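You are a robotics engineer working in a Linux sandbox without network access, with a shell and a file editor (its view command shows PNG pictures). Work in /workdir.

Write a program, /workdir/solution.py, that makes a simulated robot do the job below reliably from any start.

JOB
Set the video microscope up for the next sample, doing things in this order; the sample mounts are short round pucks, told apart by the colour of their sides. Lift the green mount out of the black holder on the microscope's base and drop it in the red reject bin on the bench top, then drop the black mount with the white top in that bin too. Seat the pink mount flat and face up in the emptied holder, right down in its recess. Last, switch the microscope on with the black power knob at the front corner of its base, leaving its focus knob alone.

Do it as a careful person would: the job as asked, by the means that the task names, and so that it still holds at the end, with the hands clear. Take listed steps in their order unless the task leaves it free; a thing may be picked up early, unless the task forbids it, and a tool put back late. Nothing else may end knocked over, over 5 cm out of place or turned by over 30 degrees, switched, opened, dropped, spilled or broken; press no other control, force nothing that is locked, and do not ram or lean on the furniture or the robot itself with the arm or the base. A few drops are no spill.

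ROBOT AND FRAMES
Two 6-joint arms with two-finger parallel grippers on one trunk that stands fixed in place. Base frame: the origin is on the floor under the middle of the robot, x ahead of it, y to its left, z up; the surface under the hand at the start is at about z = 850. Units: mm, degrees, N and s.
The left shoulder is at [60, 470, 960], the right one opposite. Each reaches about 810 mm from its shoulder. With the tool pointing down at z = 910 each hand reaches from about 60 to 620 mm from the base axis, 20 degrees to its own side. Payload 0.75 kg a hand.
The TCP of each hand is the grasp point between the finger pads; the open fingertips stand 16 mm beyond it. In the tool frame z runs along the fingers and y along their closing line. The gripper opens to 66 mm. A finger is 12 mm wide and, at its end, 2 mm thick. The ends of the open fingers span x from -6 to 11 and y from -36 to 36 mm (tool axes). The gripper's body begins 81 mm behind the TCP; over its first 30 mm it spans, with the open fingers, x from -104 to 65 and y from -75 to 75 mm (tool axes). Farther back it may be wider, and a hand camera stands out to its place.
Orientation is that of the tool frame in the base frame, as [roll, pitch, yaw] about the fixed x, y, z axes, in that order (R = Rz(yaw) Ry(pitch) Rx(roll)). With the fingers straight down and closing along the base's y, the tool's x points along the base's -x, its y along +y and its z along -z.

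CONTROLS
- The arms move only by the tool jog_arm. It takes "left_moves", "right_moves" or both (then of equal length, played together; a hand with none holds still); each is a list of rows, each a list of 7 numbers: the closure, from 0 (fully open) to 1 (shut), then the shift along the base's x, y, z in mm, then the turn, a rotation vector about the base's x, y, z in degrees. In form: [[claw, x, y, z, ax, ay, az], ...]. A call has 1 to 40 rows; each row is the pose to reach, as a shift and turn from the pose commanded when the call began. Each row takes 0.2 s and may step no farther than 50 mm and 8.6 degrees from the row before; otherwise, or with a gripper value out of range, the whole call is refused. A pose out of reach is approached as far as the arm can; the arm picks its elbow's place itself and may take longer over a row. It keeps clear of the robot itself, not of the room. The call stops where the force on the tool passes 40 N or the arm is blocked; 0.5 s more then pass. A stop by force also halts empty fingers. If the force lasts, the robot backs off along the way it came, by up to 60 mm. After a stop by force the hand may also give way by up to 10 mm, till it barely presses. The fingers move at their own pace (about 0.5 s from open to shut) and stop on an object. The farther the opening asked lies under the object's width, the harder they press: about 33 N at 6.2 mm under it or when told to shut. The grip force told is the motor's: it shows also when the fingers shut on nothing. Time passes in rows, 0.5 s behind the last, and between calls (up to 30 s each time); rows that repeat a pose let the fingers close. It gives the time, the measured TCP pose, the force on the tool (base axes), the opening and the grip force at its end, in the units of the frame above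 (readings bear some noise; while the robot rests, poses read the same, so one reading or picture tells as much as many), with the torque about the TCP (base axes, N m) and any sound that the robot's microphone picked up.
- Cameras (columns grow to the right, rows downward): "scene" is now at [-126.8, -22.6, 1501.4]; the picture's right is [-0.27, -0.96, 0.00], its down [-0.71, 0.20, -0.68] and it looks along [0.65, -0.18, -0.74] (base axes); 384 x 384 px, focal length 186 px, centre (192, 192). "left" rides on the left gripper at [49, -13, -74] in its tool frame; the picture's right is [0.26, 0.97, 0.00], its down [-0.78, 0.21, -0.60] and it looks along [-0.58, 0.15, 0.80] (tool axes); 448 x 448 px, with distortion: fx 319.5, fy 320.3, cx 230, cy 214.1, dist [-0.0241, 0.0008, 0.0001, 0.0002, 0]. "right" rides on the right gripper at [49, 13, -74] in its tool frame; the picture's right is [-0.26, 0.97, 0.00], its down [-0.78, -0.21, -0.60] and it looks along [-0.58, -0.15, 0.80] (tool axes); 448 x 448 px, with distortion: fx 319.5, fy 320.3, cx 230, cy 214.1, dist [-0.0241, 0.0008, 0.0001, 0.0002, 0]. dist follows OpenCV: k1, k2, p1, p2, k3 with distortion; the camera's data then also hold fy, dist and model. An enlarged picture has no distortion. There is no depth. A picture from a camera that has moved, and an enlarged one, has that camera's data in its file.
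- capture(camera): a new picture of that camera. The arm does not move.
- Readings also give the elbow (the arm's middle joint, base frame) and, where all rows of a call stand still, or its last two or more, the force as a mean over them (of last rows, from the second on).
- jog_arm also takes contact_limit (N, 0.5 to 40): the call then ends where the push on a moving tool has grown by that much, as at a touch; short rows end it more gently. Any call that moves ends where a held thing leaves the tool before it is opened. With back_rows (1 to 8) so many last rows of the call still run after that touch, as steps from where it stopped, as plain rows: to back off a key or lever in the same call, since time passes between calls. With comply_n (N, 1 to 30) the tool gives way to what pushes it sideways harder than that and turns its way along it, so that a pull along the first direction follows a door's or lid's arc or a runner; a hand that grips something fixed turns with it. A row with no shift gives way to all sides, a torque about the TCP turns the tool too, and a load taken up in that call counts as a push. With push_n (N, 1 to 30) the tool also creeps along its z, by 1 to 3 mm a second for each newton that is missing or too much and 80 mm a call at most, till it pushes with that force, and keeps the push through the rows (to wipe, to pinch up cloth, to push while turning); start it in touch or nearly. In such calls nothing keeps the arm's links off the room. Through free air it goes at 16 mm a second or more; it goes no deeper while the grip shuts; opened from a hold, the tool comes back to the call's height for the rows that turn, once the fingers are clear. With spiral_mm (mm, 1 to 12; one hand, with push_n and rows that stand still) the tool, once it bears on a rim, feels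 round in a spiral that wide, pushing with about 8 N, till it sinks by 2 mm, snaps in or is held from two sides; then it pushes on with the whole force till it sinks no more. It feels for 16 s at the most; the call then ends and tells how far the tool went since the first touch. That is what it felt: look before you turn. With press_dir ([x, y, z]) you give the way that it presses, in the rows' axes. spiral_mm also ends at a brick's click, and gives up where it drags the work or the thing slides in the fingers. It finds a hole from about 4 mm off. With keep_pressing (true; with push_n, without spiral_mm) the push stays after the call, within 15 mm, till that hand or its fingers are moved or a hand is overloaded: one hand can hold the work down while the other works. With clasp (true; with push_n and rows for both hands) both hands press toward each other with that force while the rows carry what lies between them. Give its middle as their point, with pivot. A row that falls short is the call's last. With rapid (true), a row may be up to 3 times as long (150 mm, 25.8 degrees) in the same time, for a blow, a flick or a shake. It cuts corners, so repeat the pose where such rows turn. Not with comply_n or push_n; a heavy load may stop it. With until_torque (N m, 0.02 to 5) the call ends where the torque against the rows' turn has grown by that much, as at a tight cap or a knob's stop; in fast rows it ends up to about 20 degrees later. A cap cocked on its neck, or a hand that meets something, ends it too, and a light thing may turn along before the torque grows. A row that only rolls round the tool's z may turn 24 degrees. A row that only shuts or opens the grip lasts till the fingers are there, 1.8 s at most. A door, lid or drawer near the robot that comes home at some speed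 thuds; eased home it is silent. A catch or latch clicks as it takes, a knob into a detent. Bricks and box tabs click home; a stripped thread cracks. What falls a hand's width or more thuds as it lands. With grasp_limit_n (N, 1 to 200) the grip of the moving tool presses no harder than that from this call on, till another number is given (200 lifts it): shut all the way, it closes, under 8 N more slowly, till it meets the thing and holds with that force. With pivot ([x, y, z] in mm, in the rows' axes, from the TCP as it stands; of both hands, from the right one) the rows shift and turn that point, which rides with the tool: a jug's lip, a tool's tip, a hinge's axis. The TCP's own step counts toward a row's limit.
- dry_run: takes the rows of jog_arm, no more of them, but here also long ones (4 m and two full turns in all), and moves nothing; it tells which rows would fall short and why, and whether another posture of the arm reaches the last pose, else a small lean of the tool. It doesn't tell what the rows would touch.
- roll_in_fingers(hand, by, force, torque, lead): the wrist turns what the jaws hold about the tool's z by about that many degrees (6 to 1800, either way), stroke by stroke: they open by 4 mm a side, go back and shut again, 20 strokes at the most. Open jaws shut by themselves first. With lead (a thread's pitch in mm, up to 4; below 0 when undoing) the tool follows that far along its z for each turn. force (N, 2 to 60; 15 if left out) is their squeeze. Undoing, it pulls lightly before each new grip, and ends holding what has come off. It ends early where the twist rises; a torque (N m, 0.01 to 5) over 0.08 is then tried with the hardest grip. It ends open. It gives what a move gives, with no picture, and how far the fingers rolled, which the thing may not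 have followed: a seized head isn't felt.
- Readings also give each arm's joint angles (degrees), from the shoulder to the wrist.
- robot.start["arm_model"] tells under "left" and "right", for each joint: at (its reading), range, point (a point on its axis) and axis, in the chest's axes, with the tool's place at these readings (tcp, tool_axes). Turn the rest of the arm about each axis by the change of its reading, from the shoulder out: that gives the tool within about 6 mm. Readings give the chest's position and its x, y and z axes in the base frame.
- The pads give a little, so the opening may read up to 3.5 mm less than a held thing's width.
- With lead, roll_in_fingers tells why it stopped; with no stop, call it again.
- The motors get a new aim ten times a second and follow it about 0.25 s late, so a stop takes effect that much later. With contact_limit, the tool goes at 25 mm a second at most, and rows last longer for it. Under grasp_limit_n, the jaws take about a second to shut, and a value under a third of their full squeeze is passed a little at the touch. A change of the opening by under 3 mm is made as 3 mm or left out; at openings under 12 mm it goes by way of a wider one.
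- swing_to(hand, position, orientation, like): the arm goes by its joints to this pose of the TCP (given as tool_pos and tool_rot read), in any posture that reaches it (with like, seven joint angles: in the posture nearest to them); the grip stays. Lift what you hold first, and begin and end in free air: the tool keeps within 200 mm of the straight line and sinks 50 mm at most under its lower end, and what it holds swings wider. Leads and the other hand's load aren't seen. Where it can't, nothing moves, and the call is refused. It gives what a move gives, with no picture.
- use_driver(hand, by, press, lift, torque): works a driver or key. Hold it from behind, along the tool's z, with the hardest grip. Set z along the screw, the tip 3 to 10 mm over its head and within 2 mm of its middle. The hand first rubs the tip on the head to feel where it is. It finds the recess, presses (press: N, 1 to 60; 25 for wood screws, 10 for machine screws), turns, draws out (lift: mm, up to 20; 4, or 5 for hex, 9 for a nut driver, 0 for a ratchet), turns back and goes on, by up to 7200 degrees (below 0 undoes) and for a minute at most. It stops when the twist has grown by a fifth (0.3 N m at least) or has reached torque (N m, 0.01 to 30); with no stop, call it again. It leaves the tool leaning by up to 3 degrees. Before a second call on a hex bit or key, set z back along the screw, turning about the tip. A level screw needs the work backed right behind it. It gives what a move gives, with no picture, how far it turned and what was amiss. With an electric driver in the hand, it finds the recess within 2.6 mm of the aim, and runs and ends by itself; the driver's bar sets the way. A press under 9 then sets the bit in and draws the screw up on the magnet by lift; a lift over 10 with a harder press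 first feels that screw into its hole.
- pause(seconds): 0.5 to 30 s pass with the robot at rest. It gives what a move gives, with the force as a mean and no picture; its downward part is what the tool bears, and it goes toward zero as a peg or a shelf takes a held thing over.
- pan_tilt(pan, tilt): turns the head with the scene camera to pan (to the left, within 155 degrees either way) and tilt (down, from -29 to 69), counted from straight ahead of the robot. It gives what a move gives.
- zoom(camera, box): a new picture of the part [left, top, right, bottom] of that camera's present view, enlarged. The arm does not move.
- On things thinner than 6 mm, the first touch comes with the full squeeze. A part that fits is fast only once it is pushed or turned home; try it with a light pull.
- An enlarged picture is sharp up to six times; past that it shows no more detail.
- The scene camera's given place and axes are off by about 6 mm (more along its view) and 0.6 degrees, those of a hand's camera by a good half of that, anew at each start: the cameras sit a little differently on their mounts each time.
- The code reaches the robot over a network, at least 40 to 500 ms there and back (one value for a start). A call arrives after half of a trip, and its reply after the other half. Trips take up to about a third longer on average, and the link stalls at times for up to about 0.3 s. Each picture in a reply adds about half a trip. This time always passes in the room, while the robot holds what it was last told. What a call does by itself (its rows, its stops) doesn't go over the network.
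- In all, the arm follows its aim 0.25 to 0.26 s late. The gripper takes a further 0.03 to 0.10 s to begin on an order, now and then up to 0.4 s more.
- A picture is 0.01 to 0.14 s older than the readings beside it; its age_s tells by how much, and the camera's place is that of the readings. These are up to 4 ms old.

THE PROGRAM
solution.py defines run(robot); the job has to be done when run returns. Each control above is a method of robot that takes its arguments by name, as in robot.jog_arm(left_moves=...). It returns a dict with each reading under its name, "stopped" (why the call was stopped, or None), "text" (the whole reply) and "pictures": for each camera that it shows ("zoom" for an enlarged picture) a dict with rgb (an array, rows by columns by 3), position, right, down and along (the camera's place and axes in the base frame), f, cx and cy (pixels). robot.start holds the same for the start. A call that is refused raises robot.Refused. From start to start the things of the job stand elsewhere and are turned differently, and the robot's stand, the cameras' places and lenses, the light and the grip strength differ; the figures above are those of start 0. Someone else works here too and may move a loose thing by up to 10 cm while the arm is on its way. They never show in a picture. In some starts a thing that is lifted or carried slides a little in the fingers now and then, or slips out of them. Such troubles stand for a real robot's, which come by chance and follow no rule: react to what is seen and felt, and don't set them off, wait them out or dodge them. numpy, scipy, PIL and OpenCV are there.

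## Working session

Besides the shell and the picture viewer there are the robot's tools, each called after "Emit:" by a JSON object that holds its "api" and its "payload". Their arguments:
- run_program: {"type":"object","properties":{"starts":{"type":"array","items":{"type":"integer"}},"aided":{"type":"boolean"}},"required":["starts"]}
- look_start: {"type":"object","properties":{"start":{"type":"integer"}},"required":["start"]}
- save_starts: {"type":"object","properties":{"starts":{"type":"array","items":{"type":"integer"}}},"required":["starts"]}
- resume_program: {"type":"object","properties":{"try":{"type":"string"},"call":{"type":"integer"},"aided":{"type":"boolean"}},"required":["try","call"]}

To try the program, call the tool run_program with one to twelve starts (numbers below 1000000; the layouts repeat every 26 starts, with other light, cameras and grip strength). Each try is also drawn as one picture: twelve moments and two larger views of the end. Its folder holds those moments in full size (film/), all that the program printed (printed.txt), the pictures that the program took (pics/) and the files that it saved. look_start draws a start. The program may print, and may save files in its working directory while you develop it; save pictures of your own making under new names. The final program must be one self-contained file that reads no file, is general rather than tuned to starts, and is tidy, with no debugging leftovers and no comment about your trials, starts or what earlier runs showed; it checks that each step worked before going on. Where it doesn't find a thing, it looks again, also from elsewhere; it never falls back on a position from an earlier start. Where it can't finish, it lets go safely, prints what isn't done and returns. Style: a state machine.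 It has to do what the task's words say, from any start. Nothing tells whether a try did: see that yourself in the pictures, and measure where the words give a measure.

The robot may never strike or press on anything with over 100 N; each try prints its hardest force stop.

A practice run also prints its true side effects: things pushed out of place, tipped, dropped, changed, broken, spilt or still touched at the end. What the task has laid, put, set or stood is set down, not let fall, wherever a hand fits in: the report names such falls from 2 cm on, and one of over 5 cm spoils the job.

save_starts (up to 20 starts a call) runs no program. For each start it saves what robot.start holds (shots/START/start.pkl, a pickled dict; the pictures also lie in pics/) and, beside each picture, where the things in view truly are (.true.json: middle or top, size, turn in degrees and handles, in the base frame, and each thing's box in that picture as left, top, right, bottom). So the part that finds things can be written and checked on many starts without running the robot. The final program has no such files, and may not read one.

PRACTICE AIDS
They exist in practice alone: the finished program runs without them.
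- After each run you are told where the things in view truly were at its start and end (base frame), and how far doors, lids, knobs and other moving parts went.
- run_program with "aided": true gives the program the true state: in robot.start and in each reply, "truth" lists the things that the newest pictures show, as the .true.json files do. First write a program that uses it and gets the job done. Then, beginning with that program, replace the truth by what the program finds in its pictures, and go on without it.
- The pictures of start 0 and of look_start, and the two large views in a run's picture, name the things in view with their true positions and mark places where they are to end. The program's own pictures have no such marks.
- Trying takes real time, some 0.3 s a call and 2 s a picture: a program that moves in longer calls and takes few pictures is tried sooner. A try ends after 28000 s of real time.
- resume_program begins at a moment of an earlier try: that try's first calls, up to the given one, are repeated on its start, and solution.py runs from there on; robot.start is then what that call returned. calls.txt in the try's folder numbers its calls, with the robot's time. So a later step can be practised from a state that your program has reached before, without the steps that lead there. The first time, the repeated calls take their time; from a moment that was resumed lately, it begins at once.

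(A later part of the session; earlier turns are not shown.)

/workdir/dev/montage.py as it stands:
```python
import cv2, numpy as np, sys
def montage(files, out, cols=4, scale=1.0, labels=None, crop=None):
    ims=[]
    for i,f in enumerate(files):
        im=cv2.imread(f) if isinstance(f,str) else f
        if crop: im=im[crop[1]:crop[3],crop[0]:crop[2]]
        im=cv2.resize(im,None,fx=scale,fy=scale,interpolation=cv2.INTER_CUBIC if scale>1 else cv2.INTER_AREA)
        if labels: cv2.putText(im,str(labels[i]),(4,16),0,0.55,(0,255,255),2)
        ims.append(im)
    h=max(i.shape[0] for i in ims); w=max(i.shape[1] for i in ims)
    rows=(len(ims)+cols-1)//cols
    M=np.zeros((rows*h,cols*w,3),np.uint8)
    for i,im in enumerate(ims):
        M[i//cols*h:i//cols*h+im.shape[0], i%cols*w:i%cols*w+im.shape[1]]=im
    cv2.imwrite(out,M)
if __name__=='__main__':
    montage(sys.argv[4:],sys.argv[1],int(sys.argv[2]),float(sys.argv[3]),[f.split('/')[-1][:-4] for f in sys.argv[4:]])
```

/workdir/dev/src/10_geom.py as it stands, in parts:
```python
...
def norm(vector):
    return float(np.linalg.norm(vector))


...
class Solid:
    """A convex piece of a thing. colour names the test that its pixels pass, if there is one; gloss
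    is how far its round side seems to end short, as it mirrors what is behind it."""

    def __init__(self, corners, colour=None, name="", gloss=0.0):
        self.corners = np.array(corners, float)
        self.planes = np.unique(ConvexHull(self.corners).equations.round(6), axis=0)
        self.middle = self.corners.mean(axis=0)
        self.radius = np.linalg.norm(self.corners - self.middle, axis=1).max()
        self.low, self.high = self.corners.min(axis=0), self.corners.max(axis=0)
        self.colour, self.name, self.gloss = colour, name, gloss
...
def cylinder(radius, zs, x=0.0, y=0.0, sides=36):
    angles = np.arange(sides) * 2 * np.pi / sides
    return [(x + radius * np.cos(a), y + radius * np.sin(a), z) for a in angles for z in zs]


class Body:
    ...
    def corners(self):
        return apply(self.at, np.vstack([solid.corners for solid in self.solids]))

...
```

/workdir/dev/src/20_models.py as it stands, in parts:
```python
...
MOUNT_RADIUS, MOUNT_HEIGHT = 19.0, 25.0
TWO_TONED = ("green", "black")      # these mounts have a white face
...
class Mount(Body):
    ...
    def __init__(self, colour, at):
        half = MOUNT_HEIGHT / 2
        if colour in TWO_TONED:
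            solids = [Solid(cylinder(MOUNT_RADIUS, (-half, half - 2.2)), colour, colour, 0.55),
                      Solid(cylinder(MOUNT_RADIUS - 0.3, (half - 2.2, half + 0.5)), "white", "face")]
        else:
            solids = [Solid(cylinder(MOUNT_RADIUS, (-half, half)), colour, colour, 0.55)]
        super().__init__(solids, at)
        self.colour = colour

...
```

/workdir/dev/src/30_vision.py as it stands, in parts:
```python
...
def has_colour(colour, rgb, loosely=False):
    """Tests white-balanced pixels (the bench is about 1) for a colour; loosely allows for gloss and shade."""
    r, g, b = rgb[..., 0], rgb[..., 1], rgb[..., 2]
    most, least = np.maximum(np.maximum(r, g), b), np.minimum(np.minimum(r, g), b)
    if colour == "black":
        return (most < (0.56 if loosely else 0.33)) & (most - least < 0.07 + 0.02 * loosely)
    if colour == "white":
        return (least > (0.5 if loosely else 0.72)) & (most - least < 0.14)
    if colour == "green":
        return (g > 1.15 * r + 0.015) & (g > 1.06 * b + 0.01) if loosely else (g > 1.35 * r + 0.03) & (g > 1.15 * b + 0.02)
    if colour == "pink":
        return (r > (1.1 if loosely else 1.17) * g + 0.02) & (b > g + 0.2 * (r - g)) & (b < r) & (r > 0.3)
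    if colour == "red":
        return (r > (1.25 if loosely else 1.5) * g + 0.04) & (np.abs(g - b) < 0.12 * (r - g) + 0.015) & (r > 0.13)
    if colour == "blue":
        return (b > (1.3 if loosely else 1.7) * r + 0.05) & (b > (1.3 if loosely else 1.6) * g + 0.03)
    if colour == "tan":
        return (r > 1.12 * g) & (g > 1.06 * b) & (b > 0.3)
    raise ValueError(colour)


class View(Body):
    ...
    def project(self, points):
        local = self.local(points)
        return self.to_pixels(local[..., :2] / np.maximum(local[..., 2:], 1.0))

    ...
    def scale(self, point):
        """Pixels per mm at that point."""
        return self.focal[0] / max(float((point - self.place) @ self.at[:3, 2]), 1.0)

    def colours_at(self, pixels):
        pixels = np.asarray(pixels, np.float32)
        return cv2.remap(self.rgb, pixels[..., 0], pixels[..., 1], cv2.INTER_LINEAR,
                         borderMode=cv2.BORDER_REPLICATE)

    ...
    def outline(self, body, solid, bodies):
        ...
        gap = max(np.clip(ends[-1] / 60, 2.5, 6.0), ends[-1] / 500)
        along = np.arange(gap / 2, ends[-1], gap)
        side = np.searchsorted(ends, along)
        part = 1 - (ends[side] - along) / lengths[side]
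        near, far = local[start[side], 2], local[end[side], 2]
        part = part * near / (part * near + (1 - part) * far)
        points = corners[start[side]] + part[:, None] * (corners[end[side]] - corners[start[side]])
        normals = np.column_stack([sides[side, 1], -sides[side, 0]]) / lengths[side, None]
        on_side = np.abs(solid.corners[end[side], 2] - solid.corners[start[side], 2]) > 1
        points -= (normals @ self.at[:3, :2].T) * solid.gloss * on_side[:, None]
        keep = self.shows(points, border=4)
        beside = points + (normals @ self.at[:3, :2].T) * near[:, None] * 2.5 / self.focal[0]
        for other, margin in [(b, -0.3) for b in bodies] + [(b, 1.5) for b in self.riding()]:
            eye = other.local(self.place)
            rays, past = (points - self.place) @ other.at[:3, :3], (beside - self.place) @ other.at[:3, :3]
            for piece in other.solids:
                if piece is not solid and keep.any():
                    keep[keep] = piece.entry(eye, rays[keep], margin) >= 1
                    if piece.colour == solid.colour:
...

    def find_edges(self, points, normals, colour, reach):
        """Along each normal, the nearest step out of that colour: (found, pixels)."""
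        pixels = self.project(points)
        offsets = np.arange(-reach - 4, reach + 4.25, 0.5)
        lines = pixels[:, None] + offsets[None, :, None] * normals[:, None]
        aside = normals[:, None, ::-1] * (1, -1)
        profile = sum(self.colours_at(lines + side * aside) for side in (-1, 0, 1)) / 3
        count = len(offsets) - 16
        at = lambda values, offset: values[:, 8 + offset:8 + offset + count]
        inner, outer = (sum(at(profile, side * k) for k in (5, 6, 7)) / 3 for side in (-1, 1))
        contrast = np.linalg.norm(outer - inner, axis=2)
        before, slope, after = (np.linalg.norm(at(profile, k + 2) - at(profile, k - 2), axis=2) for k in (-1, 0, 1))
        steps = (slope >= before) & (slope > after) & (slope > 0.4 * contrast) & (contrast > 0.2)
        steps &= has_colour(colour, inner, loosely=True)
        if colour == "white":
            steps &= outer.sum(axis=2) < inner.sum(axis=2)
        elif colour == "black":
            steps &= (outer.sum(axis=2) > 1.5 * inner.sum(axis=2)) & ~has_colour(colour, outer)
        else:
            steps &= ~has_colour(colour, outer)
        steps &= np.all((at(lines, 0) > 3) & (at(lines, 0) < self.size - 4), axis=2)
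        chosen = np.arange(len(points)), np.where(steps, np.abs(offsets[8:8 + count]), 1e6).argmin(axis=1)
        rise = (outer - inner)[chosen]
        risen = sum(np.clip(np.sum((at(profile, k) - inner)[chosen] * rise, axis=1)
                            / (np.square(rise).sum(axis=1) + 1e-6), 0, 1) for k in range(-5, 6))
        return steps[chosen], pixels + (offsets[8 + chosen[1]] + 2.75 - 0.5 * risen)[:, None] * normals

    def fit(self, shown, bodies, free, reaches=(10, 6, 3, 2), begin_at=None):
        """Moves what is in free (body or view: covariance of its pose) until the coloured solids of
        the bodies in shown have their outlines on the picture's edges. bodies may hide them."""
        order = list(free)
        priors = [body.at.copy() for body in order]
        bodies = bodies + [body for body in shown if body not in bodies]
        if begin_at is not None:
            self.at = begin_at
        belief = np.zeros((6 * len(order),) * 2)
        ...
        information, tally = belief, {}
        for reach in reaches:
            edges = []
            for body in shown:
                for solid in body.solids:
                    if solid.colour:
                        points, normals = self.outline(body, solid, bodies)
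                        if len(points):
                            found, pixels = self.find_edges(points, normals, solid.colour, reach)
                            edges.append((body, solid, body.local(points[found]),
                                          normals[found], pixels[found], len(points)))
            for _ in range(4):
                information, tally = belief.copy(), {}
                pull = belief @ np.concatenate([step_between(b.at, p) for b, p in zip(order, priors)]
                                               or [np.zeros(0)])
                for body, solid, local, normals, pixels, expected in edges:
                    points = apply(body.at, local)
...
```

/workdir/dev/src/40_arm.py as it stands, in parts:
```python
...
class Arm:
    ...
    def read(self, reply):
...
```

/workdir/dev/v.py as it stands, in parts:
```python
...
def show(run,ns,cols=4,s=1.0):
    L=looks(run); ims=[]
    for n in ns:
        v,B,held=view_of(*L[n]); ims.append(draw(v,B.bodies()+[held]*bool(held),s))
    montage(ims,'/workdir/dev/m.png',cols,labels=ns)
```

```bash
cd /workdir; cat dev/src/70_job.py; cat dev/dbg.py; cat dev/v.py
```

```text
# ------------------------------------------------------------------------------------------
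# The job
# ------------------------------------------------------------------------------------------

STEPS = (("green", "bin", "the green mount is not in the reject bin"),
         ("black", "bin", "the black mount is not in the reject bin"),
         ("pink", "holder", "the pink mount is not seated in the holder"),
         (None, "knob", "the microscope is not switched on"))
MOST_TROUBLES, MOST_PLANS = 8, 16       # for one step
DIRECT_COST = 17.0                      # above this, setting a mount down on the way is weighed too


class State(Enum):
    SURVEY = auto()
    CALIBRATE = auto()
    LOOK = auto()
    PLAN = auto()
    PICK = auto()
    CARRY = auto()
    DROP = auto()
    CHECK_BIN = auto()
    SET_DOWN = auto()
    SEAT = auto()
    SWITCH_ON = auto()
    RECOVER = auto()
    FINISH = auto()
    GIVE_UP = auto()
    END = auto()


class Job:
    def __init__(self, robot):
        self.robot = robot
        self.arms = [Arm(robot, side) for side in ("left", "right")]
        self.bench = Bench(robot, self.arms)
        self.planner = Planner(self.bench, self.arms)
        self.step = self.troubles = self.plans = 0
        self.route = None

    @property
    def colour(self):
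        return STEPS[self.step][0]

    @property
    def goal(self):
        return STEPS[self.step][1]

    def run(self):
        state = State.SURVEY
        while state is not State.END:
            try:
                state = getattr(self, state.name.lower())()
            except (Trouble, self.robot.Refused) as trouble:
                print(f"{state.name}: {trouble}")
                self.troubles += 1
                state = State.RECOVER if self.troubles < MOST_TROUBLES else State.GIVE_UP

    def step_done(self):
        self.step += 1
        self.troubles = self.plans = 0
        return State.LOOK if self.step < len(STEPS) else State.FINISH

    # Moves that several states share

    def travel(self, arm, goal, but=None):
        legs = self.planner.way(arm, goal, but)
        if legs is None:
            raise Trouble(f"no clear way for the {arm.side} arm")
        for leg in legs:
            arm.run(leg, 22.0 if arm.held else 36.0)

    def park(self, but=None):
        for arm in self.arms:
            place = pose((290, -560 * arm.sign, 1180), tool_axes(-20 * arm.sign, 0))
            if arm is not but and norm(arm.at[:3, 3] - place[:3, 3]) > 50:
                self.travel(arm, place)

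    def view_from_above(self, point, arms=None, tilt=0, distance=190):
        """Brings the hand that is best placed for it over the point, and returns its picture."""
        option = cheapest(self.planner.viewpoint(arm, point, tilt, distance) for arm in arms or self.arms)
        if option is None:
            return None
        self.park(but=option.arm)
        self.travel(option.arm, option.at)
        return self.bench.look(option.arm)

    def free_spots(self, mount):
        """Bare places on the bench before the microscope, the most handy first."""
        bench = self.bench
        view = bench.scene_view(bench.spot(-220, -60), 300)
        spots = [bench.spot(x, y) for y in (-100, -40, -160, 20, -220, 80, -280) for x in (-250, -200)]
        return [spot for spot in spots if bench.is_bare(view, spot, 42) and not bench.in_bin(spot, 55)
                and all(norm((other.place - spot)[:2]) > 70 for other in bench.mounts.values())]

    def lower(self, arm, replan, tolerance):
        """Brings the held mount down to rest, looking on the way, and lets go of it.
        replan gives the put for the mount as it now lies in the fingers, at the given azimuths."""
        put = replan(None)
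        if put is None:
            return None
        self.travel(arm, backed(lifted(put.at, LIFT), HOVER))
        for distance, height in ((35, LIFT), (0, LIFT - 2), (0, 7), (0, 7), (0, 7), (0, 7)):
            self.bench.look(arm)
            put = replan(put.azimuth + np.array([0, -5, 5]))
            if put is None:
                return None
            miss = put.at[:3, 3] - arm.at[:3, 3]
            if height == 7 and norm(miss[:2]) < tolerance and miss[2] > -10:
                break
            arm.go(backed(lifted(put.at, height), distance), 8.0, tolerance if distance == 0 else 3.0)
        arm.go(lifted(put.at, -1.5), 3.0, tries=1)
        self.bench.look(arm)
        self.let_go(arm, put.opening)
        return put

    def let_go(self, arm, opening):
        if arm.held:
            self.bench.mounts[arm.held.colour] = arm.held.posed(arm.at @ arm.held.at)
        arm.held = None
        arm.set_opening(opening)

    # States

    def survey(self):
        self.park()
        if not self.bench.find_microscope():
            raise Trouble("the microscope with the green mount is not to be seen")
        self.bench.scan(("black", "pink", "blue"))
        return State.CALIBRATE

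    def calibrate(self):
        """Each hand looks at the microscope from a few poses, to learn how its readings are off."""
        for arm in self.arms:
            if not arm.calibrated:
                arm.set_opening(FULL_OPENING)
                views = [self.view_from_above(self.bench.spot(*point), [arm], tilt, distance) for point, tilt, distance
                         in (((-110, -30, 35), 8, 230), ((-30, -30, 50), 30, 200), ((20, -10, 100), 54, 220))]
                arm.calibrated = sum(view.anchored for view in views if view) >= 2
                if not arm.calibrated:
                    raise Trouble(f"the {arm.side} hand's camera does not make out the microscope")
        return State.LOOK

    def look(self):
        """Finds where the things of the present step are now, from ever more places if need be."""
        bench, colour = self.bench, self.colour
        self.park()
        if colour is None:
            return State.SWITCH_ON
        if bench.bin:
            bench.notice_bin(bench.scene_view(bench.bin.place + 40 * UP, 230))
        last = bench.mounts.get(colour)
        if not (last and bench.notice_mount(bench.scene_view(last.place, 150), colour)):
            bench.scan([colour])
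        for x, y in SEARCH_SPOTS:
            if colour in bench.mounts and bench.bin:
                break
            if view := self.view_from_above(bench.spot(x, y), distance=250):
                bench.notice_bin(view)
                bench.notice_mount(view, colour)
        if not bench.bin:
            raise Trouble("the red bin is not to be seen")
        return State.PLAN if colour in bench.mounts else State.CHECK_BIN if self.goal == "bin" else State.RECOVER

    def plan(self):
        mount = self.bench.mounts[self.colour]
        if self.goal == "bin" and self.bench.in_bin(mount.place):
            return State.CHECK_BIN
        self.plans += 1
        if self.plans > MOST_PLANS:
            return State.GIVE_UP
        self.route = cheapest(self.planner.direct(arm, mount, self.goal) for arm in self.arms)
        if self.route is None or self.route.cost > DIRECT_COST:
            relay = self.planner.relay(mount, self.goal, self.free_spots(mount))
            self.route = cheapest([self.route, relay])
        if self.route is None:
            raise Trouble(f"no arm finds room to take the {self.colour} mount")
        return State.PICK

    def pick(self):
        arm, grip, colour = self.route.arm, self.route, self.colour
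        self.park(but=arm)
        arm.set_opening(grip.opening)
        self.travel(arm, backed(grip.at, HOVER))
        distance = HOVER
        for _ in range(8):
            mount = self.bench.look_for(arm, colour, around=distance == HOVER)
            if mount is None:
                self.bench.mounts.pop(colour)
                raise Trouble(f"the {colour} mount is no longer there")
            azimuths = None if mount.lying else grip.azimuth + np.array([0, -6, 6])
            fresh = self.planner.grip(arm, mount, (grip.tilt,), azimuths, (grip.opening,))
            if fresh is None or norm(step_between(fresh.at, grip.at)) > 25:
                arm.go(backed(arm.at, HOVER - distance), 20.0, tries=1)
                return State.PLAN
            grip = fresh
            miss = apply(inverse(backed(grip.at, distance)), arm.at[:3, 3])
            if distance == 0 and norm(miss) < 3:
                break
            if norm(miss[:2]) < 3 + distance / 10:
                distance = 30.0 if distance == HOVER else 0.0
            arm.go(backed(grip.at, distance), 12.0, 2.0)
        else:
            raise Trouble(f"the hand does not come to rest round the {colour} mount")
        arm.set_opening(0)
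        if abs(arm.opening - HOLDING) > 4.5:
            raise Trouble(f"the fingers did not close on the {colour} mount")
        arm.held = mount.posed(inverse(arm.at) @ mount.at)
        arm.held.at[1, 3] = 0.0
        del self.bench.mounts[colour]
        raised = lifted(arm.at, LIFT)
        arm.go(raised, 6.0)
        arm.go(backed(raised, HOVER if grip.tilt > 40 else 20), 14.0, tries=1)
        return State.CARRY

    def carry(self):
        """Makes sure of the mount in the fingers, and sends it on."""
        arm = self.route.arm
        if self.bench.look(arm).held_score < 0.4:
            print(f"the hand camera does not show the {self.colour} mount well; the fingers feel it")
        return {"bin": State.DROP, "holder": State.SEAT, "bench": State.SET_DOWN}[self.route.goal]

    def drop(self):
        arm, bench = self.route.arm, self.bench
        for _ in range(4):
            drop, planned_for = self.planner.drop(arm, arm.held), bench.bin.at
            if drop is None:
                return State.SET_DOWN
            above = lifted(drop.at, OVER_BIN - drop.height)
            self.travel(arm, above)
            if not (bench.notice_bin(bench.look(arm)) or bench.notice_bin(bench.scene_view(bench.bin.place, 260))):
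                print("the bin is hidden by the arm")
            if norm(step_between(planned_for, bench.bin.at)) < 8:
                break
        else:
            raise Trouble("the bin is not found at one place")
        arm.go(drop.at, 14.0)
        arm.held = None
        arm.set_opening(50)
        arm.go(above, 20.0, tries=1)
        return State.CHECK_BIN

    def check_bin(self):
        bench, colour = self.bench, self.colour
        for x, tilt in ((-10, 0), (-50, -20), (40, 15), (40, -20)):
            view = self.view_from_above(apply(bench.bin.at, (x, 0, 0)), tilt=tilt, distance=200)
            if view and bench.shows_in_bin(view, colour, self.step + 1):
                bench.mounts.pop(colour, None)
                return self.step_done()
        raise Trouble(f"the {colour} mount is not to be seen in the bin")

    def set_down(self):
        arm = self.route.arm
        planned = self.route.goal == "bench"
        face_up = self.route.face_up if planned else None if arm.held.lying else bool((arm.at @ arm.held.at)[2, 2] > 0)
        for spot in [self.route.spot] * planned + self.free_spots(arm.held):
            if self.lower(arm, lambda azimuths: self.planner.put(arm, arm.held, spot, face_up, azimuths), 3.0):
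                arm.go(backed(arm.at, HOVER), 14.0, tries=1)
                if self.bench.look_for(arm, self.colour) is None:
                    raise Trouble(f"the {self.colour} mount is not where it was set down")
                return State.PLAN
        raise Trouble(f"no place to set the {self.colour} mount down")

    def seat(self):
        arm, bench = self.route.arm, self.bench
        if not self.lower(arm, lambda azimuths: self.planner.seat(arm, arm.held, azimuths), 1.0):
            arm.go(backed(arm.at, 50), 14.0, tries=1)
            return State.SET_DOWN
        arm.go(backed(arm.at, 35), 8.0, tries=1)
        seated = bench.is_seated(bench.look(arm), self.colour)
        arm.go(backed(arm.at, HOVER - 35), 14.0, tries=1)
        if not (seated or bench.is_seated(bench.look(arm), self.colour)):
            raise Trouble(f"the {self.colour} mount does not sit flat in the recess")
        return self.step_done()

    def switch_on(self):
        bench = self.bench
        turning = cheapest(self.planner.knob_turn(arm) for arm in self.arms)
        if turning is None:
            raise Trouble("no arm finds room to turn the power knob")
        arm = turning.arm
        arm.set_opening(KNOB_OPENING)
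        self.travel(arm, lifted(turning.at, 50))
        for height in (22, 0):
            bench.look(arm)
            arm.go(lifted(turning.at, height), 8.0, 1.5)
        bench.look(arm)
        arm.go(turning.at, 4.0, 1.5)
        arm.set_opening(0)
        if not 3 < arm.opening < 13:
            raise Trouble("the fingers did not close on the power knob's bar")
        path = [arm.joints_for(at) for at in turning.poses]
        arm.follow([joints for joints in path if joints is not None], 14.0)
        arm.set_opening(KNOB_OPENING)
        arm.go(lifted(arm.at, 50), 10.0, tries=1)
        self.park()
        angle = bench.notice_knob(bench.scene_view(bench.knob.place, 60))
        if angle is None or abs(angle - KNOB_ON) > 10:
            raise Trouble("the power knob does not point at its on mark")
        return self.step_done()

    def recover(self):
        for arm in self.arms:
            arm.rest()
            if arm.held and arm.opening > MOUNT_HEIGHT - 6:
                arm.go(lifted(backed(arm.at, 20), 5), 10.0, tries=1)
                return State.CARRY if self.troubles % 3 else State.SET_DOWN
            self.withdraw(arm)
        if self.bench.scope is None:
            return State.SURVEY
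        return State.LOOK if all(arm.calibrated for arm in self.arms) else State.CALIBRATE

    def withdraw(self, arm):
        """Opens the fingers and draws them back from whatever they are near."""
        arm.held = None
        arm.set_opening(max(arm.opening, 48))
        if self.planner.gap(arm, arm.joints, arm.opening) < TRAVEL_GAP:
            arm.go(backed(arm.at, 60), 12.0, tries=1)

    def finish(self):
        self.park()
        print("The job is done.")
        return State.END

    def give_up(self):
        for action in (self.set_down, *(lambda arm=arm: self.withdraw(arm) for arm in self.arms), self.park):
            try:
                if action != self.set_down or any(arm.held for arm in self.arms):
                    action()
            except (Trouble, self.robot.Refused) as trouble:
                print(f"GIVE_UP: {trouble}")
        print("Not done: " + "; ".join(step[2] for step in STEPS[self.step:]) + ".")
        return State.END


def run(robot):
    Job(robot).run()
# ---- development wrapper (not part of the final program) ----
import pickle, time, traceback
np.set_printoptions(precision=1, suppress=True, linewidth=220)
LOG=open('log.txt','w'); NOW={'t':0,'n':0,'pic':None,'truth':None,'t0':time.time()}; REC=[]
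def log(*a): print('%5.0f'%NOW['t'],*a,file=LOG,flush=True)
_print=print
class Spy:
    def __init__(s,r): s._r=r; s.start=r.start; s.Refused=r.Refused
    def __getattr__(s,n):
        f=getattr(s._r,n)
        def g(**k):
            NOW['n']+=1
            r=f(**k); NOW['t']=r.get('t',NOW['t']); NOW['r']=r if 't' in r else NOW.get('r')
            if r.get('truth'): NOW['truth']=r['truth']
            if r.get('stopped'): log('  STOP',n,r['stopped'])
            snd=[l for l in r.get('text','').split('\n') if 'sound' in l.lower() or 'heard' in l.lower()]
            if snd: log('  SOUND',snd)
            return r
        return g
def wrap(cls,name,after,before=None):
    f=getattr(cls,name)
    def g(self,*a,**k):
        pre=before(self,*a,**k) if before else None
        r=f(self,*a,**k); after(self,r,pre,*a,**k); return r
    setattr(cls,name,g)
def ax(at): return 'az%.0f t%.0f'%(bearing(np.cross(at[:3,1],UP)),angle_between(at[:3,2],-UP))
def md(m): return 'None' if m is None else '%s %s z%.3f'%(m.colour,m.place,m.axis[2])
for st in State:
    if st is not State.END:
        wrap(Job,st.name.lower(),lambda s,r,p:None,lambda s,st=st:(log('==',st.name,'call',NOW['n'],'step',s.step,'real %.0f'%(time.time()-NOW['t0'])),SNAP(s,st)))
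def SNAP(job,st):
    if st in (State.PICK,): log('   route',job.route.arm.side,job.route.goal,'c%.1f'%job.route.cost,ax(job.route.at),job.route.opening,job.route.at[:3,3])
    keep=lambda o:{k:v for k,v in o.__dict__.items() if k not in ('robot','arms','bench','planner','overview','route','hand_shapes')}
    try:
        route=job.route and {k:(v.side if k=='arm' else v) for k,v in job.route.__dict__.items()}
        flat=lambda b:b and (getattr(b,'colour',None),b.at)
        B=job.bench
        SNAPS.append(dict(state=st.name,call=NOW['n'],job=keep(job),route=route,arms=[{**keep(a),'held':flat(a.held)} for a in job.arms],
            bench=dict(scope=flat(B.scope),knob=flat(B.knob),bin=flat(B.bin),mounts={c:flat(m) for c,m in B.mounts.items()},fix=B.scene_fix)))
        pickle.dump(SNAPS,open('snaps.pkl','wb'))
    except Exception as e: log('snap',e)
SNAPS=[]
def after_follow(s,r,pre,path,*a,**k):
    e=step_between(s.true_pose(path[-1]),s.at); R=NOW['r']
    log('  mv',s.side[0],'%.0fmm'%norm(pre[:3,3]-s.at[:3,3]),'->',s.at[:3,3],ax(s.at),'err',e[:3],'dq',np.round(s.joints-path[-1],2).tolist(),'F',np.round(R[s.side+'_contact_force']).astype(int).tolist(),'w%.1f'%s.opening)
wrap(Arm,'follow',after_follow,lambda s,*a,**k:s.at)
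wrap(Arm,'set_opening',lambda s,r,p,o:log('  open',s.side[0],o,'->',s.opening))
def after_look(s,v,pre,arm):
    log('  look#%d'%NOW['n'],arm.side[0],'anch',v.anchored,'corr',step_between(pre,arm.at),('held %.2f %s tilt %.1f'%(v.held_score,arm.held.place,angle_between((arm.at@arm.held.at)[:3,2],UP))+' at %s'%s.scope.local((arm.at@arm.held.at)[:3,3])) if arm.held else '')
    REC.append(dict(n=NOW['n'],at=v.at,camera=arm.camera,opening=arm.opening,held=arm.held and (arm.held.colour,arm.held.at),scope=s.scope.at,knob=s.knob.at,bin=s.bin and s.bin.at,mounts={c:m.at for c,m in s.mounts.items()},truth=NOW['truth'],joints=arm.joints,side=arm.side))
    pickle.dump(REC,open('looks.pkl','wb'))
wrap(Bench,'look',after_look,lambda s,arm:arm.at)
wrap(Bench,'notice_mount',lambda s,r,p,v,c:log('   mount#%d'%NOW['n'],c,md(r)))
wrap(Bench,'notice_bin',lambda s,r,p,v:r and log('   bin#%d'%NOW['n'],s.bin.place,'%.0f'%s.bin.yaw))
wrap(Bench,'notice_knob',lambda s,r,p,v:log('   knob#%d'%NOW['n'],r))
wrap(Bench,'scan',lambda s,r,p,c:log('   scan scope',s.scope.place,[md(m) for m in s.mounts.values()]))
wrap(Bench,'shows_in_bin',lambda s,r,p,v,c,n:log('   inbin#%d'%NOW['n'],c,r))
wrap(Bench,'is_seated',lambda s,r,p,v,c:log('   seated#%d'%NOW['n'],r,c in s.mounts and (s.scope.local(s.mounts[c].place),'%.1f'%angle_between(s.mounts[c].axis,UP))))
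def print(*a,**k):
    _print(*a,**k)
    if 'file' not in k: log('PRINT',*a)
def run(robot):
    global MOST_TROUBLES
    MOST_TROUBLES=3
    job=Job(Spy(robot))
    try: job.run()
    except Exception:
        log(traceback.format_exc()); _print(traceback.format_exc()[-900:])
    log('end calls',NOW['n'],'real %.0f'%(time.time()-NOW['t0']),[a.slack.round(2).tolist() for a in job.arms])
import sys, pickle, json, glob
sys.path.insert(0,'/workdir/dev')
for f in sorted(glob.glob('/workdir/dev/src/[1-9]*.py')): exec(compile(open(f).read(),f,'exec'))
from montage import montage
np.set_printoptions(precision=1,suppress=True,linewidth=200)
def loadpic(f):
    j=json.load(open(f[:-4]+'.json')); j={k:(np.array(v) if isinstance(v,list) else v) for k,v in j.items()}
    j['rgb']=cv2.imread(f)[:,:,::-1].copy(); return j
def draw(v,bodies,s=2,edges=True,wire=False,gamma=0.8):
    im=cv2.resize((np.clip(v.rgb[:,:,::-1]*.85,0,1)**gamma*255).astype(np.uint8),None,fx=s,fy=s,interpolation=cv2.INTER_CUBIC)
    P=lambda u:tuple(np.round((np.clip(u,-3000,3000)+.5)*s-.5).astype(int).tolist())
    for b in bodies:
        for so in b.solids:
            pts,n=v.outline(b,so,[] if wire else bodies)
            if not len(pts): continue
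            ok=np.zeros(len(pts),bool)
            if edges and so.colour:
                f,px=v.find_edges(pts,n,so.colour,2); ok=f&(np.linalg.norm(px-v.project(pts),axis=1)<1.5)
            for u,o in zip(v.project(pts),ok): cv2.circle(im,P(u),1,(0,255,0) if o else ((0,0,255) if so.colour else (255,200,0)),-1)
    return im
def bench_of(rec):
    B=Bench(None,[]); B.scope=Body(microscope_solids(),rec['scope']); B.neighbours=Body(neighbour_solids(),B.scope.at)
    B.knob=Body(knob_solids(np.eye(4),'power'),rec['knob']); B.bin=None if rec['bin'] is None else Body(bin_solids(),rec['bin'])
    B.mounts={c:Mount(c,a) for c,a in rec['mounts'].items()}; return B
def looks(run):
    d=glob.glob(f'/workdir/runs/{run}*')[0]
    files=[f for f in sorted(glob.glob(d+'/pics/*.png')) if f[-8:] in ('left.png','ight.png') and '/000_' not in f]
    out={}
    for f,rec in zip(files,pickle.load(open(d+'/looks.pkl','rb'))):
        out[rec['n']]=(f,rec)
    return out
def view_of(f,rec):
    v=View(loadpic(f)); v.at=rec['at']; v.riders=[Body(finger_solids(rec['opening']),inverse(rec['camera']))]
    held=None
    if rec['held']:
        held=Mount(rec['held'][0],rec['at']@inverse(rec['camera'])@rec['held'][1])
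    return v,bench_of(rec),held
def show(run,ns,cols=4,s=1.0):
    L=looks(run); ims=[]
    for n in ns:
        v,B,held=view_of(*L[n]); ims.append(draw(v,B.bodies()+[held]*bool(held),s))
    montage(ims,'/workdir/dev/m.png',cols,labels=ns)
```

```bash
cd /workdir; cat dev/t13.py; cat dev/t10.py
```

```text
# replay hand looks of a run with the present code; compares with truth
exec(open('/workdir/dev/v.py').read())
for run in sys.argv[1].split(','):
  L=looks(run)
  for n,(f,rec) in L.items():
    if sys.argv[2:] and str(n) not in sys.argv[2:]: continue
    v,B,held=view_of(f,rec); a0=v.at
    if held: v.riders.append(held.posed(inverse(v.at)@held.at))
    ma=v.fit([B.scope,B.knob],B.bodies(),{v:spread(1.5,1.5,1.5,.4,.4,.4)},(12,8,5,3,2))
    out='%d share %.2f/%d'%(n,ma.share,ma.expected)+' '+str(step_between(a0,v.at))
    if ma.share<.6: v.at=a0
    T=rec['truth'] or []; H=[t['top'] for t in T if t['name']=='video microscope stage']
    for c,m in list(B.mounts.items())+[(held.colour+'*',held)]*bool(held) if held else list(B.mounts.items()):
        if c[-1]=='*':
            v.riders.pop(); fr=np.kron(np.eye(2),(v.at@inverse(rec['camera']))[:3,:3]); v.fit([m],[],{m:fr@spread(6,.7,6,2,14,2)@fr.T},(16,10,6,3,2)); sc=v.likeness(m,[])[0]
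        elif v.sees(m.place[None],[]) and norm(m.place-v.place)<330: sc=B.settle(v,m)
        else: continue
        out+=' | %s %.2f %s %.1f'%(c,sc,B.scope.local(m.place),angle_between(m.axis,UP))
    print(out)
# offline planner test on true layouts
exec(open('/workdir/dev/v.py').read())
import time
def truth(s):
    T={}
    for f in glob.glob(f'/workdir/shots/{s}/pics/*.true.json'):
        for t in json.load(open(f))['things']: T[(t['name'],tuple(t.get('centre',t.get('top'))))]=t
    return list(T.values())
def setup(s):
    T=truth(s); H=np.array([t['top'] for t in T if t['name']=='video microscope stage'][0])
    class R: start=pickle.load(open(f'/workdir/shots/{s}/start.pkl','rb'))
    B=Bench(None,[]); B.scope=Body(microscope_solids(),pose((*H[:2],850))); B.neighbours=Body(neighbour_solids(),B.scope.at)
    B.knob=Body(knob_solids(np.eye(4),'power'),B.scope.at@pose(POWER_KNOB,rot_z(45)))
    B.mounts['green']=Mount('green',pose(H+(0,0,12.5))); B.mounts['blue']=Mount('blue',pose(H+(-210,170,-28.5)))
    for t in T:
        if t['name']=='micrograph bench reject bin':
            at=pose((*t['top'][:2],850),rot_z(t['yaw']-90))@pose((10,0,0)); B.bin=Body(bin_solids(),at)
        if 'mount' in t['name'] and t['centre'][2]<880 and norm(np.array(t['centre'])-B.mounts['blue'].place)>5:
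            c='black' if t['name'][0]=='r' else 'pink'; B.mounts[c]=Mount(c,pose((*t['centre'][:2],862.5)))
    arms=[Arm(R,h) for h in ('left','right')]
    return B,arms,Planner(B,arms),H
def d(o): return 'None' if not o else '%s c%.1f az%.0f t%d o%d'%(o.arm.side[0],o.cost,o.azimuth,o.tilt,o.opening)
if __name__=='__main__':
  for s in [int(a) for a in sys.argv[1:]] or range(26):
    B,arms,P,H=setup(s)
    if not B.bin or len(B.mounts)<4: print(s,'incomplete',B.bin,list(B.mounts)); continue
    print(s,H[:2],end=' ')
    for c,goal in (('green','bin'),('black','bin'),('pink','holder')):
        t=time.time(); o=cheapest(P.direct(a,B.mounts[c],goal) for a in arms)
        print('|',c,d(o),end=' ')
        if not o or o.cost>18:
            spots=[B.spot(x,y) for y in (-100,-40,-160,20,-220,80) for x in (-200,-250)]
            spots=[p for p in spots if all(norm((m.place-p)[:2])>70 for m in B.mounts.values() if m.colour!=c)]
            o=P.relay(B.mounts[c],goal,spots); print('relay',d(o),o and (o.spot-H)[:2],end=' ')
        print('%.1fs'%(time.time()-t),end=' '); B.mounts.pop(c)
    t=time.time(); o=cheapest(P.knob_turn(a) for a in arms)
    print('| knob',o and '%s c%.1f gap%.0f tilt%.0f'%(o.arm.side[0],o.cost,o.gap,angle_between(o.at[:3,2],-UP)),'%.1fs'%(time.time()-t))
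```

```bash
cd /workdir; grep -v 'open\|bin#' runs/011_start0/log.txt | cut -c1-200 | tail -50; cat dev/t17.py | head -40
```

```text
  185   mv r 113mm -> [ 310.7 -349.3 1030.6] az26 t15 err [-1.1 -1.6  3. ] dq [-0.27, -0.59, -0.08, 0.14, 0.39, -0.31] F [11, 4, 5] w49.6
  186   look#114 r anch True corr [ 0.6 -0.4 -0.1  0.1  0.   0.1] 
  190   mv r 88mm -> [ 385.6 -309.1 1054.6] az14 t20 err [ 2.4  0.3 -3.9] dq [-0.13, 0.59, -0.04, 0.01, -0.34, -0.45] F [-14, -7, -8] w49.6
  191   look#117 r anch False corr [-0.1  0.2  0.3 -0.1 -0.1 -0.1] 
  191 == LOOK call 117 step 2 real 439
  196   mv r 298mm -> [ 286.9 -559.3 1183.6] az-20 t1 err [-3.1  0.7  3.6] dq [-0.1, -0.59, -0.25, 0.01, 0.34, -0.17] F [4, 1, -6] w49.6
  196    mount#120 pink pink [ 357.9 -188.1  862.4] z1.000
  196 == PLAN call 120 step 2 real 450
  196 == PICK call 120 step 2 real 450
  196    route right holder c12.6 az-47 t60 58.0 [ 355.1 -185.2  874.1]
  203   mv r 508mm -> [ 303.6 -128.8  915. ] az-47 t59 err [ 2.  -0.2 -4.1] dq [-0.46, -0.12, 0.29, 0.71, -1.22, -0.14] F [-2, -17, 2] w57.4
  205   look#124 r anch False corr [-0.   0.3  0.1  0.  -0.1  0.1] 
  205    mount#124 pink pink [ 356.7 -189.1  862.5] z1.000
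  208   mv r 57mm -> [ 338.8 -164.6  887.9] az-53 t60 err [ 0.3  0.7 -1.3] dq [-0.08, 0.09, -0.14, 0.22, -0.27, -0.09] F [-2, -2, 4] w57.4
  209   look#127 r anch False corr [ 0.1 -0.1 -0.2 -0.  -0.   0.1] 
  209    mount#127 pink pink [ 357.2 -188.7  862.6] z1.000
  211   mv r 32mm -> [ 355.7 -187.2  872.3] az-53 t60 err [ 0.4 -1.5 -1.9] dq [-0.05, 0.25, 0.28, -0.27, -0.06, 0.26] F [4, 13, -6] w57.4
  212   mv r 3mm -> [ 355.9 -184.2  874.1] az-52 t60 err [ 0.6  1.5 -0.2] dq [0.04, 0.15, -0.27, -0.11, -0.06, -0.04] F [0, -2, -7] w57.4
  214   look#131 r anch False corr [ 0.2  0.8  0.5  0.2 -0.1  0. ] 
  214    mount#131 pink pink [ 364.9 -208.8  862.9] z1.000
  216   mv r 23mm -> [ 361.4 -205.8  876.7] az-59 t60 err [-1.5 -0.4  2. ] dq [0.13, -0.13, -0.03, 0.1, 0.58, -0.48] F [5, 8, -6] w57.4
  217   mv r 2mm -> [ 362.  -204.9  874.7] az-59 t60 err [-0.8  0.5  0.1] dq [0.1, -0.12, 0.07, 0.14, -0.09, 0.16] F [1, 3, 5] w57.4
  218   look#135 r anch False corr [-0.  -0.3 -0.3 -0.   0.   0. ] 
  218    mount#135 pink pink [ 358.7 -193.6  862.6] z1.000
  220   mv r 16mm -> [ 355.9 -190.9  873. ] az-53 t60 err [-0.4 -0.5 -1.2] dq [-0.06, 0.28, -0.2, 0.25, 0.25, 0.26] F [4, 11, -7] w57.4
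  222   look#138 r anch False corr [-0.1  0.1  0.1  0.  -0.1  0.1] 
  222    mount#138 pink pink [ 359.6 -195.1  862.5] z1.000
  225   mv r 13mm -> [ 356.1 -190.   886.9] az-52 t60 err [-0.5  0.1 -0.9] dq [0.07, -0.0, 0.16, 0.03, -0.21, 0.15] F [1, 0, -10] w35.4
  228   mv r 90mm -> [ 309.3 -128.4  933.1] az-52 t60 err [ 0.3 -0.1  0.4] dq [0.08, -0.11, 0.26, -0.33, -0.17, -0.18] F [-3, -17, 0] w35.4
  228 == CARRY call 141 step 2 real 519
  229   look#143 r anch False corr [-0.1  0.2 -0.  -0.  -0.   0. ] held 0.77 [7.8 0.2 7.6] tilt 0.8 at [-275.7 -109.7   72.5]
  229 == SEAT call 143 step 2 real 524
  234   mv r 224mm -> [510.9 -37.9 972.6] az10 t59 err [ 2.3 -1.5 -1.2] dq [-0.25, 0.27, -0.35, 0.33, 0.2, 0.17] F [-11, -13, 1] w35.4
  235   look#146 r anch True corr [ 0.7  0.5  2.2  0.2  0.5 -0.2] held 0.73 [ 7.8  0.2 13.3] tilt 6.1 at [-68.5 -14.4 111.2]
  238   mv r 49mm -> [469.5 -41.  999. ] az10 t59 err [ 0.   3.7 -1.7] dq [0.15, 0.58, -0.59, -0.02, -0.14, -0.33] F [11, 16, -2] w35.4
  238 == SET_DOWN call 147 step 2 real 546
  238 Traceback (most recent call last):
  File "solution.py", line 1864, in run
    try: job.run()
         ~~~~~~~^^
  File "solution.py", line 1512, in run
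    state = getattr(self, state.name.lower())()
  File "solution.py", line 1822, in g
    r=f(self,*a,**k); after(self,r,pre,*a,**k); return r
  File "solution.py", line 1715, in set_down
    for spot in [self.route.spot] * planned + self.free_spots(arm.held):
                 ^^^^^^^^^^^^^^^
AttributeError: 'Option' object has no attribute 'spot'

  238 end calls 147 real 546 [[0.18, 1.0, 0.25, 0.28, 0.28, 0.27], [0.22, 1.06, 0.4, 0.2, 0.22, 0.16]]
exec(open('/workdir/dev/v.py').read())
def prof(v,m,tag):
    m.solids[0].gloss=0
    side=np.cross(UP,m.place-v.place); side/=norm(side); d=norm(m.place-v.place); fw=np.cross(side,UP)
    for sg in (-1,1):
        for dz in (-6,):
            p=m.place+dz*UP+19*(sg*side*np.sqrt(1-(19/d)**2)-fw*19/d); u=v.project(p); n=v.project(p+sg*side)-u; n/=norm(n)
            t=np.array([n[1],-n[0]])
            pr=np.mean([v.colours_at((u+k*t+np.arange(-11,6)[:,None]*n)[None])[0] for k in (-2,-1,0,1,2)],0)
            print(tag,'%.1f'%v.scale(p),sg,' '.join('%3d'%x for x in pr[:,1]*100),'|',' '.join('%2d'%x for x in abs(pr[:,0]-pr[:,1])[::2]*100))
print(' '*11,' '.join('%3d'%k for k in range(-11,6)))
L=looks('011_start0')
for n,P in ((143,(313,-127,924)),(146,(517,-35,961))):
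    v,B,h=view_of(*L[n]); prof(v,Mount('pink',pose(np.array(P)-(590,-20,850)+B.scope.place)),n)
for r in ('011_start0','011_start6'):
  L=looks(r)
  for n in list(L)[6:10]:
    v,B,h=view_of(*L[n])
    if not h: prof(v,Mount('green',pose(B.spot(0,0,53.5))),'g%d'%n)
```

```bash
cd /workdir/dev; python3 -c "
exec(open('v.py').read())
show('011_start0',[124,127,131,138,143,146],3,0.85)
"
```

```text
(no output)
```

View /workdir/dev/m.png

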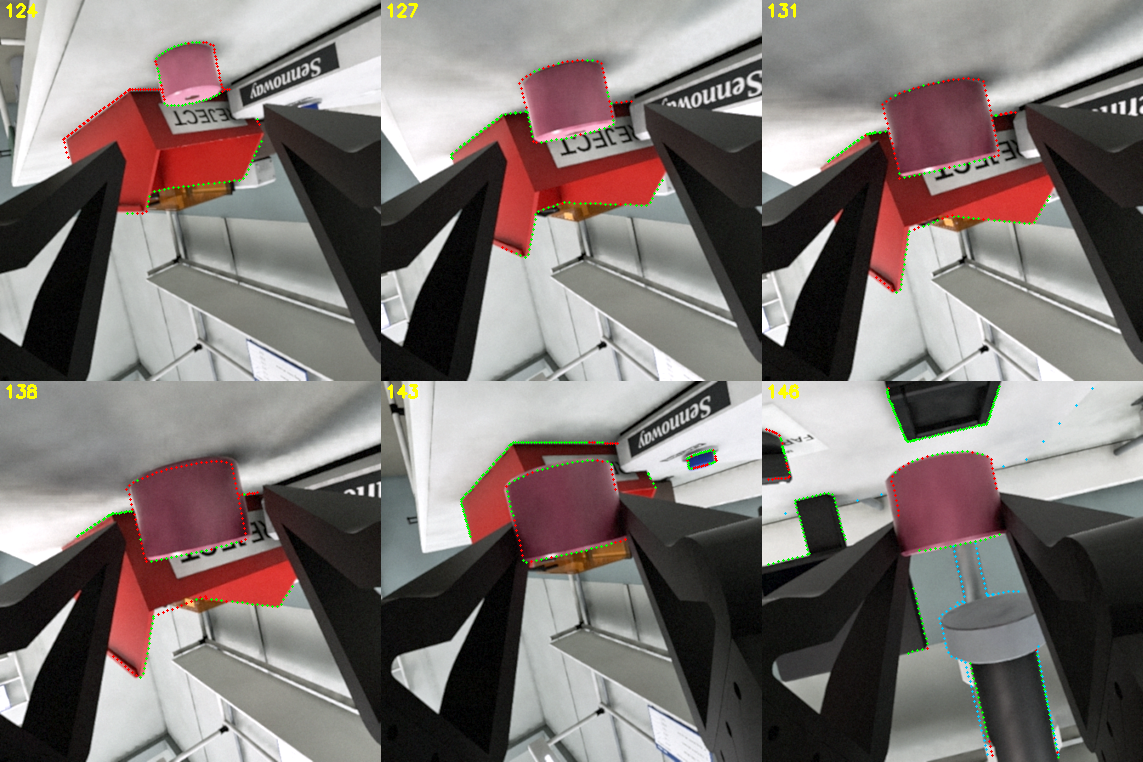

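```bash
cd /workdir/dev; cp -r src src_old2; python3 - <<'P'
import re
def sub(f,a,b,n=1):
    s=open(f).read(); assert s.count(a)>=1,(f,a); open(f,'w').write(s.replace(a,b) if n==0 else s.replace(a,b,n))
sub('src/10_geom.py','''colour names the test that its pixels pass, if there is one; gloss
    is how far its round side seems to end short, as it mirrors what is behind it."""''','''colour names the test that its pixels pass, if there is one; gloss
    is how far in from its outline it mirrors other colours."""''')
sub('src/20_models.py','''        half = MOUNT_HEIGHT / 2
        if colour in TWO_TONED:
            solids = [Solid(cylinder(MOUNT_RADIUS, (-half, half - 2.2)), colour, colour, 0.55),
                      Solid(cylinder(MOUNT_RADIUS - 0.3, (half - 2.2, half + 0.5)), "white", "face")]
        else:
            solids = [Solid(cylinder(MOUNT_RADIUS, (-half, half)), colour, colour, 0.55)]
''','''        half, cut = MOUNT_HEIGHT / 2, 0.9
        top = half - 2.2 * (colour in TWO_TONED)
        side = cylinder(MOUNT_RADIUS, (cut - half, top - cut)) + cylinder(MOUNT_RADIUS - cut, (-half, top))
        solids = [Solid(side, colour, colour, gloss=1.2)]
        if colour in TWO_TONED:
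            solids.append(Solid(cylinder(MOUNT_RADIUS - 0.3, (top, half + 0.5)), "white", "face"))
''')
sub('src/30_vision.py','''        on_side = np.abs(solid.corners[end[side], 2] - solid.corners[start[side], 2]) > 1
        points -= (normals @ self.at[:3, :2].T) * solid.gloss * on_side[:, None]
''','')
sub('src/30_vision.py','''& (b < r) & (r > 0.3)''','''& (b < r) & (r > (0.12 if loosely else 0.18))''')
s=open('src/30_vision.py').read()
a=s.index('    def find_edges'); b=s.index('    def fit(')
s=s[:a]+'''    def find_edges(self, points, normals, solid, reach):
        """Along each normal, the step out of the solid's colour: (found, pixels)."""
        pixels, colour = self.project(points), solid.colour
        fringe = int(2 * solid.gloss * self.scale(points.mean(axis=0)))
        offsets = np.arange(-reach - 4 - fringe / 2, reach + 4.25, 0.5)
        lines = pixels[:, None] + offsets[None, :, None] * normals[:, None]
        aside = normals[:, None, ::-1] * (1, -1)
        profile = sum(self.colours_at(lines + side * aside) for side in (-1, 0, 1)) / 3

        def at(values, step):
            return values[:, 8 + fringe + step:len(offsets) - 8 + step]

        inner, outer = (sum(at(profile, side * k) for k in (5, 6, 7)) / 3 for side in (-1, 1))
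        deep = sum(at(profile, -k - fringe) for k in (5, 6, 7)) / 3
        contrast = np.linalg.norm(outer - inner, axis=2)
        before, slope, after = (np.linalg.norm(at(profile, k + 2) - at(profile, k - 2), axis=2) for k in (-1, 0, 1))
        steps = (slope >= before) & (slope > after) & (slope > 0.4 * contrast) & (contrast > (0.1 if fringe else 0.2))
        steps &= has_colour(colour, deep, loosely=True)
        if colour == "white":
            steps &= outer.sum(axis=2) < inner.sum(axis=2)
        elif colour == "black":
            steps &= (outer.sum(axis=2) > 1.5 * deep.sum(axis=2)) & ~has_colour(colour, outer)
        else:
            steps &= ~has_colour(colour, outer)
        steps &= np.all((at(lines, 0) > 3) & (at(lines, 0) < self.size - 4), axis=2)
        offsets = at(offsets[None], 0)[0]
        merit = slope / (1 + np.square(offsets / reach)) if solid.gloss else reach + 1 - np.abs(offsets)
        chosen = np.arange(len(points)), np.where(steps, merit, -1).argmax(axis=1)
        before, slope, after = before[chosen], slope[chosen], after[chosen]
        peak = np.clip(0.25 * (after - before) / (2 * slope - before - after + 1e-6), -0.25, 0.25)
        return steps[chosen], pixels + (offsets[chosen[1]] + peak)[:, None] * normals

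'''+s[b:]
s=s.replace("self.find_edges(points, normals, solid.colour, reach)","self.find_edges(points, normals, solid, reach)")
open('src/30_vision.py','w').write(s)
sub('v.py','v.find_edges(pts,n,so.colour,2)','v.find_edges(pts,n,so,2)')
P
python3 t13.py 011_start0 | cut -c1-220
```

```text
14 share 0.88/213 [-0.   0.1  0.1  0.  -0.  -0. ] | blue 0.90 [-210.1  170.6   12.5] 0.0
17 share 0.85/253 [ 0.   0.3 -0.1  0.   0.  -0. ] | green 0.87 [ 0.6 -0.3 53.6] 0.0
20 share 0.78/282 [ 0.1 -0.   0.3  0.   0.1  0. ] | green 0.91 [ 1.7 -0.5 53.6] 0.0
25 share 0.82/218 [ 0.3 -0.2 -0.1  0.   0.   0. ]
28 share 0.93/263 [ 0.2 -0.1 -0.2  0.   0.   0. ] | green 0.89 [-0.3  0.5 53.5] 0.0
31 share 0.89/252 [ 0.1 -0.  -0.4  0.  -0.   0. ]
38 share 0.85/248 [-0.3 -0.   0.4 -0.   0.1  0. ] | green 0.95 [ 3.6  0.3 54. ] 0.0
43 share 0.96/189 [-0.1 -0.  -0.   0.   0.   0. ] | green 0.97 [ 1.6  0.1 54.7] 0.0
46 share 0.93/192 [-0.1 -0.  -0.   0.  -0.   0. ] | green 0.96 [ 1.1  0.  54.7] 0.0
52 share 0.93/213 [-0.2 -0.   0.4 -0.   0.1  0. ] | green* 0.94 [-83.  -11.  112.2] 3.2
55 share 0.93/30 [-0.4  0.3 -0.5  0.   0.3  0.2] | green* 0.94 [-185.5 -327.5  149.7] 64.8
61 share 1.00/47 [-0.2 -0.2  0.1  0.1  0.  -0. ]
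68 share 1.00/49 [-0.1 -0.2 -0.  -0.  -0.   0. ] | black 0.87 [-280.6  -43.3   12.4] 0.0
72 share 0.96/56 [ 0.1  0.1 -0.   0.   0.  -0. ] | black 0.00 [-280.5  -42.9   12.2] 0.0 | blue 0.91 [-211.8  164.8   12.2] 0.0
85 share 0.97/148 [ 0.1 -0.1 -0.  -0.  -0.   0. ] | pink 0.88 [-228.2 -169.8   12.4] 0.0 | black 0.93 [-220.7 -111.3   12.5] 0.0
89 share 0.92/141 [-0.  -0.1 -0.6  0.1 -0.  -0. ] | pink 0.85 [-228.7 -169.6   12.4] 0.0 | black 0.94 [-221.2 -111.3   12. ] 0.0
92 share 0.85/144 [ 0.5  0.2 -0.5  0.1 -0.   0. ] | pink 0.56 [-228.2 -169.    12.4] 0.0 | black 0.91 [-220.5 -110.8   11.8] 0.0
98 share 0.92/104 [ 0.3  0.1 -0.3  0.  -0.   0. ] | black* 0.86 [-222.5 -113.6   47. ] 1.1
102 share 0.93/29 [-0.3 -0.2 -0.6 -0.1  0.4 -0. ] | black* 0.65 [-183.9 -327.9  155.5] 14.3
108 share 0.98/47 [-0.3 -0.3  0.1  0.1  0.1 -0. ]
111 share 0.00/0 [0. 0. 0. 0. 0. 0.]
114 share 0.96/116 [ 0.2 -0.4 -0.   0.1  0.   0. ] | pink 0.69 [-228.9 -170.5   12.4] 0.0
117 share 0.00/0 [0. 0. 0. 0. 0. 0.] | pink 0.78 [-227.7 -169.    12.5] 0.0
124 share 0.00/0 [0. 0. 0. 0. 0. 0.] | pink 0.87 [-229.8 -167.6   12.6] 0.0
127 share 0.00/0 [0. 0. 0. 0. 0. 0.] | pink 0.86 [-229.  -168.6   12.5] 0.0
131 share 0.00/0 [0. 0. 0. 0. 0. 0.] | pink 0.68 [-228.  -169.7   12.4] 0.0
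135 share 0.00/0 [0. 0. 0. 0. 0. 0.] | pink 0.54 [-225.1 -184.4   13.2] 0.0
138 share 0.00/0 [0. 0. 0. 0. 0. 0.] | pink 0.61 [-228.6 -168.    12.2] 0.0
143 share 1.00/37 [ 0.2  0.3 -0.2  0.1  0.1  0.1] | pink* 0.81 [-276.  -108.6   71.9] 0.3
146 share 0.90/219 [ 0.1  0.   0.8 -0.   0.2 -0. ] | pink* 0.69 [-72.  -15.1 112. ] 4.2
```

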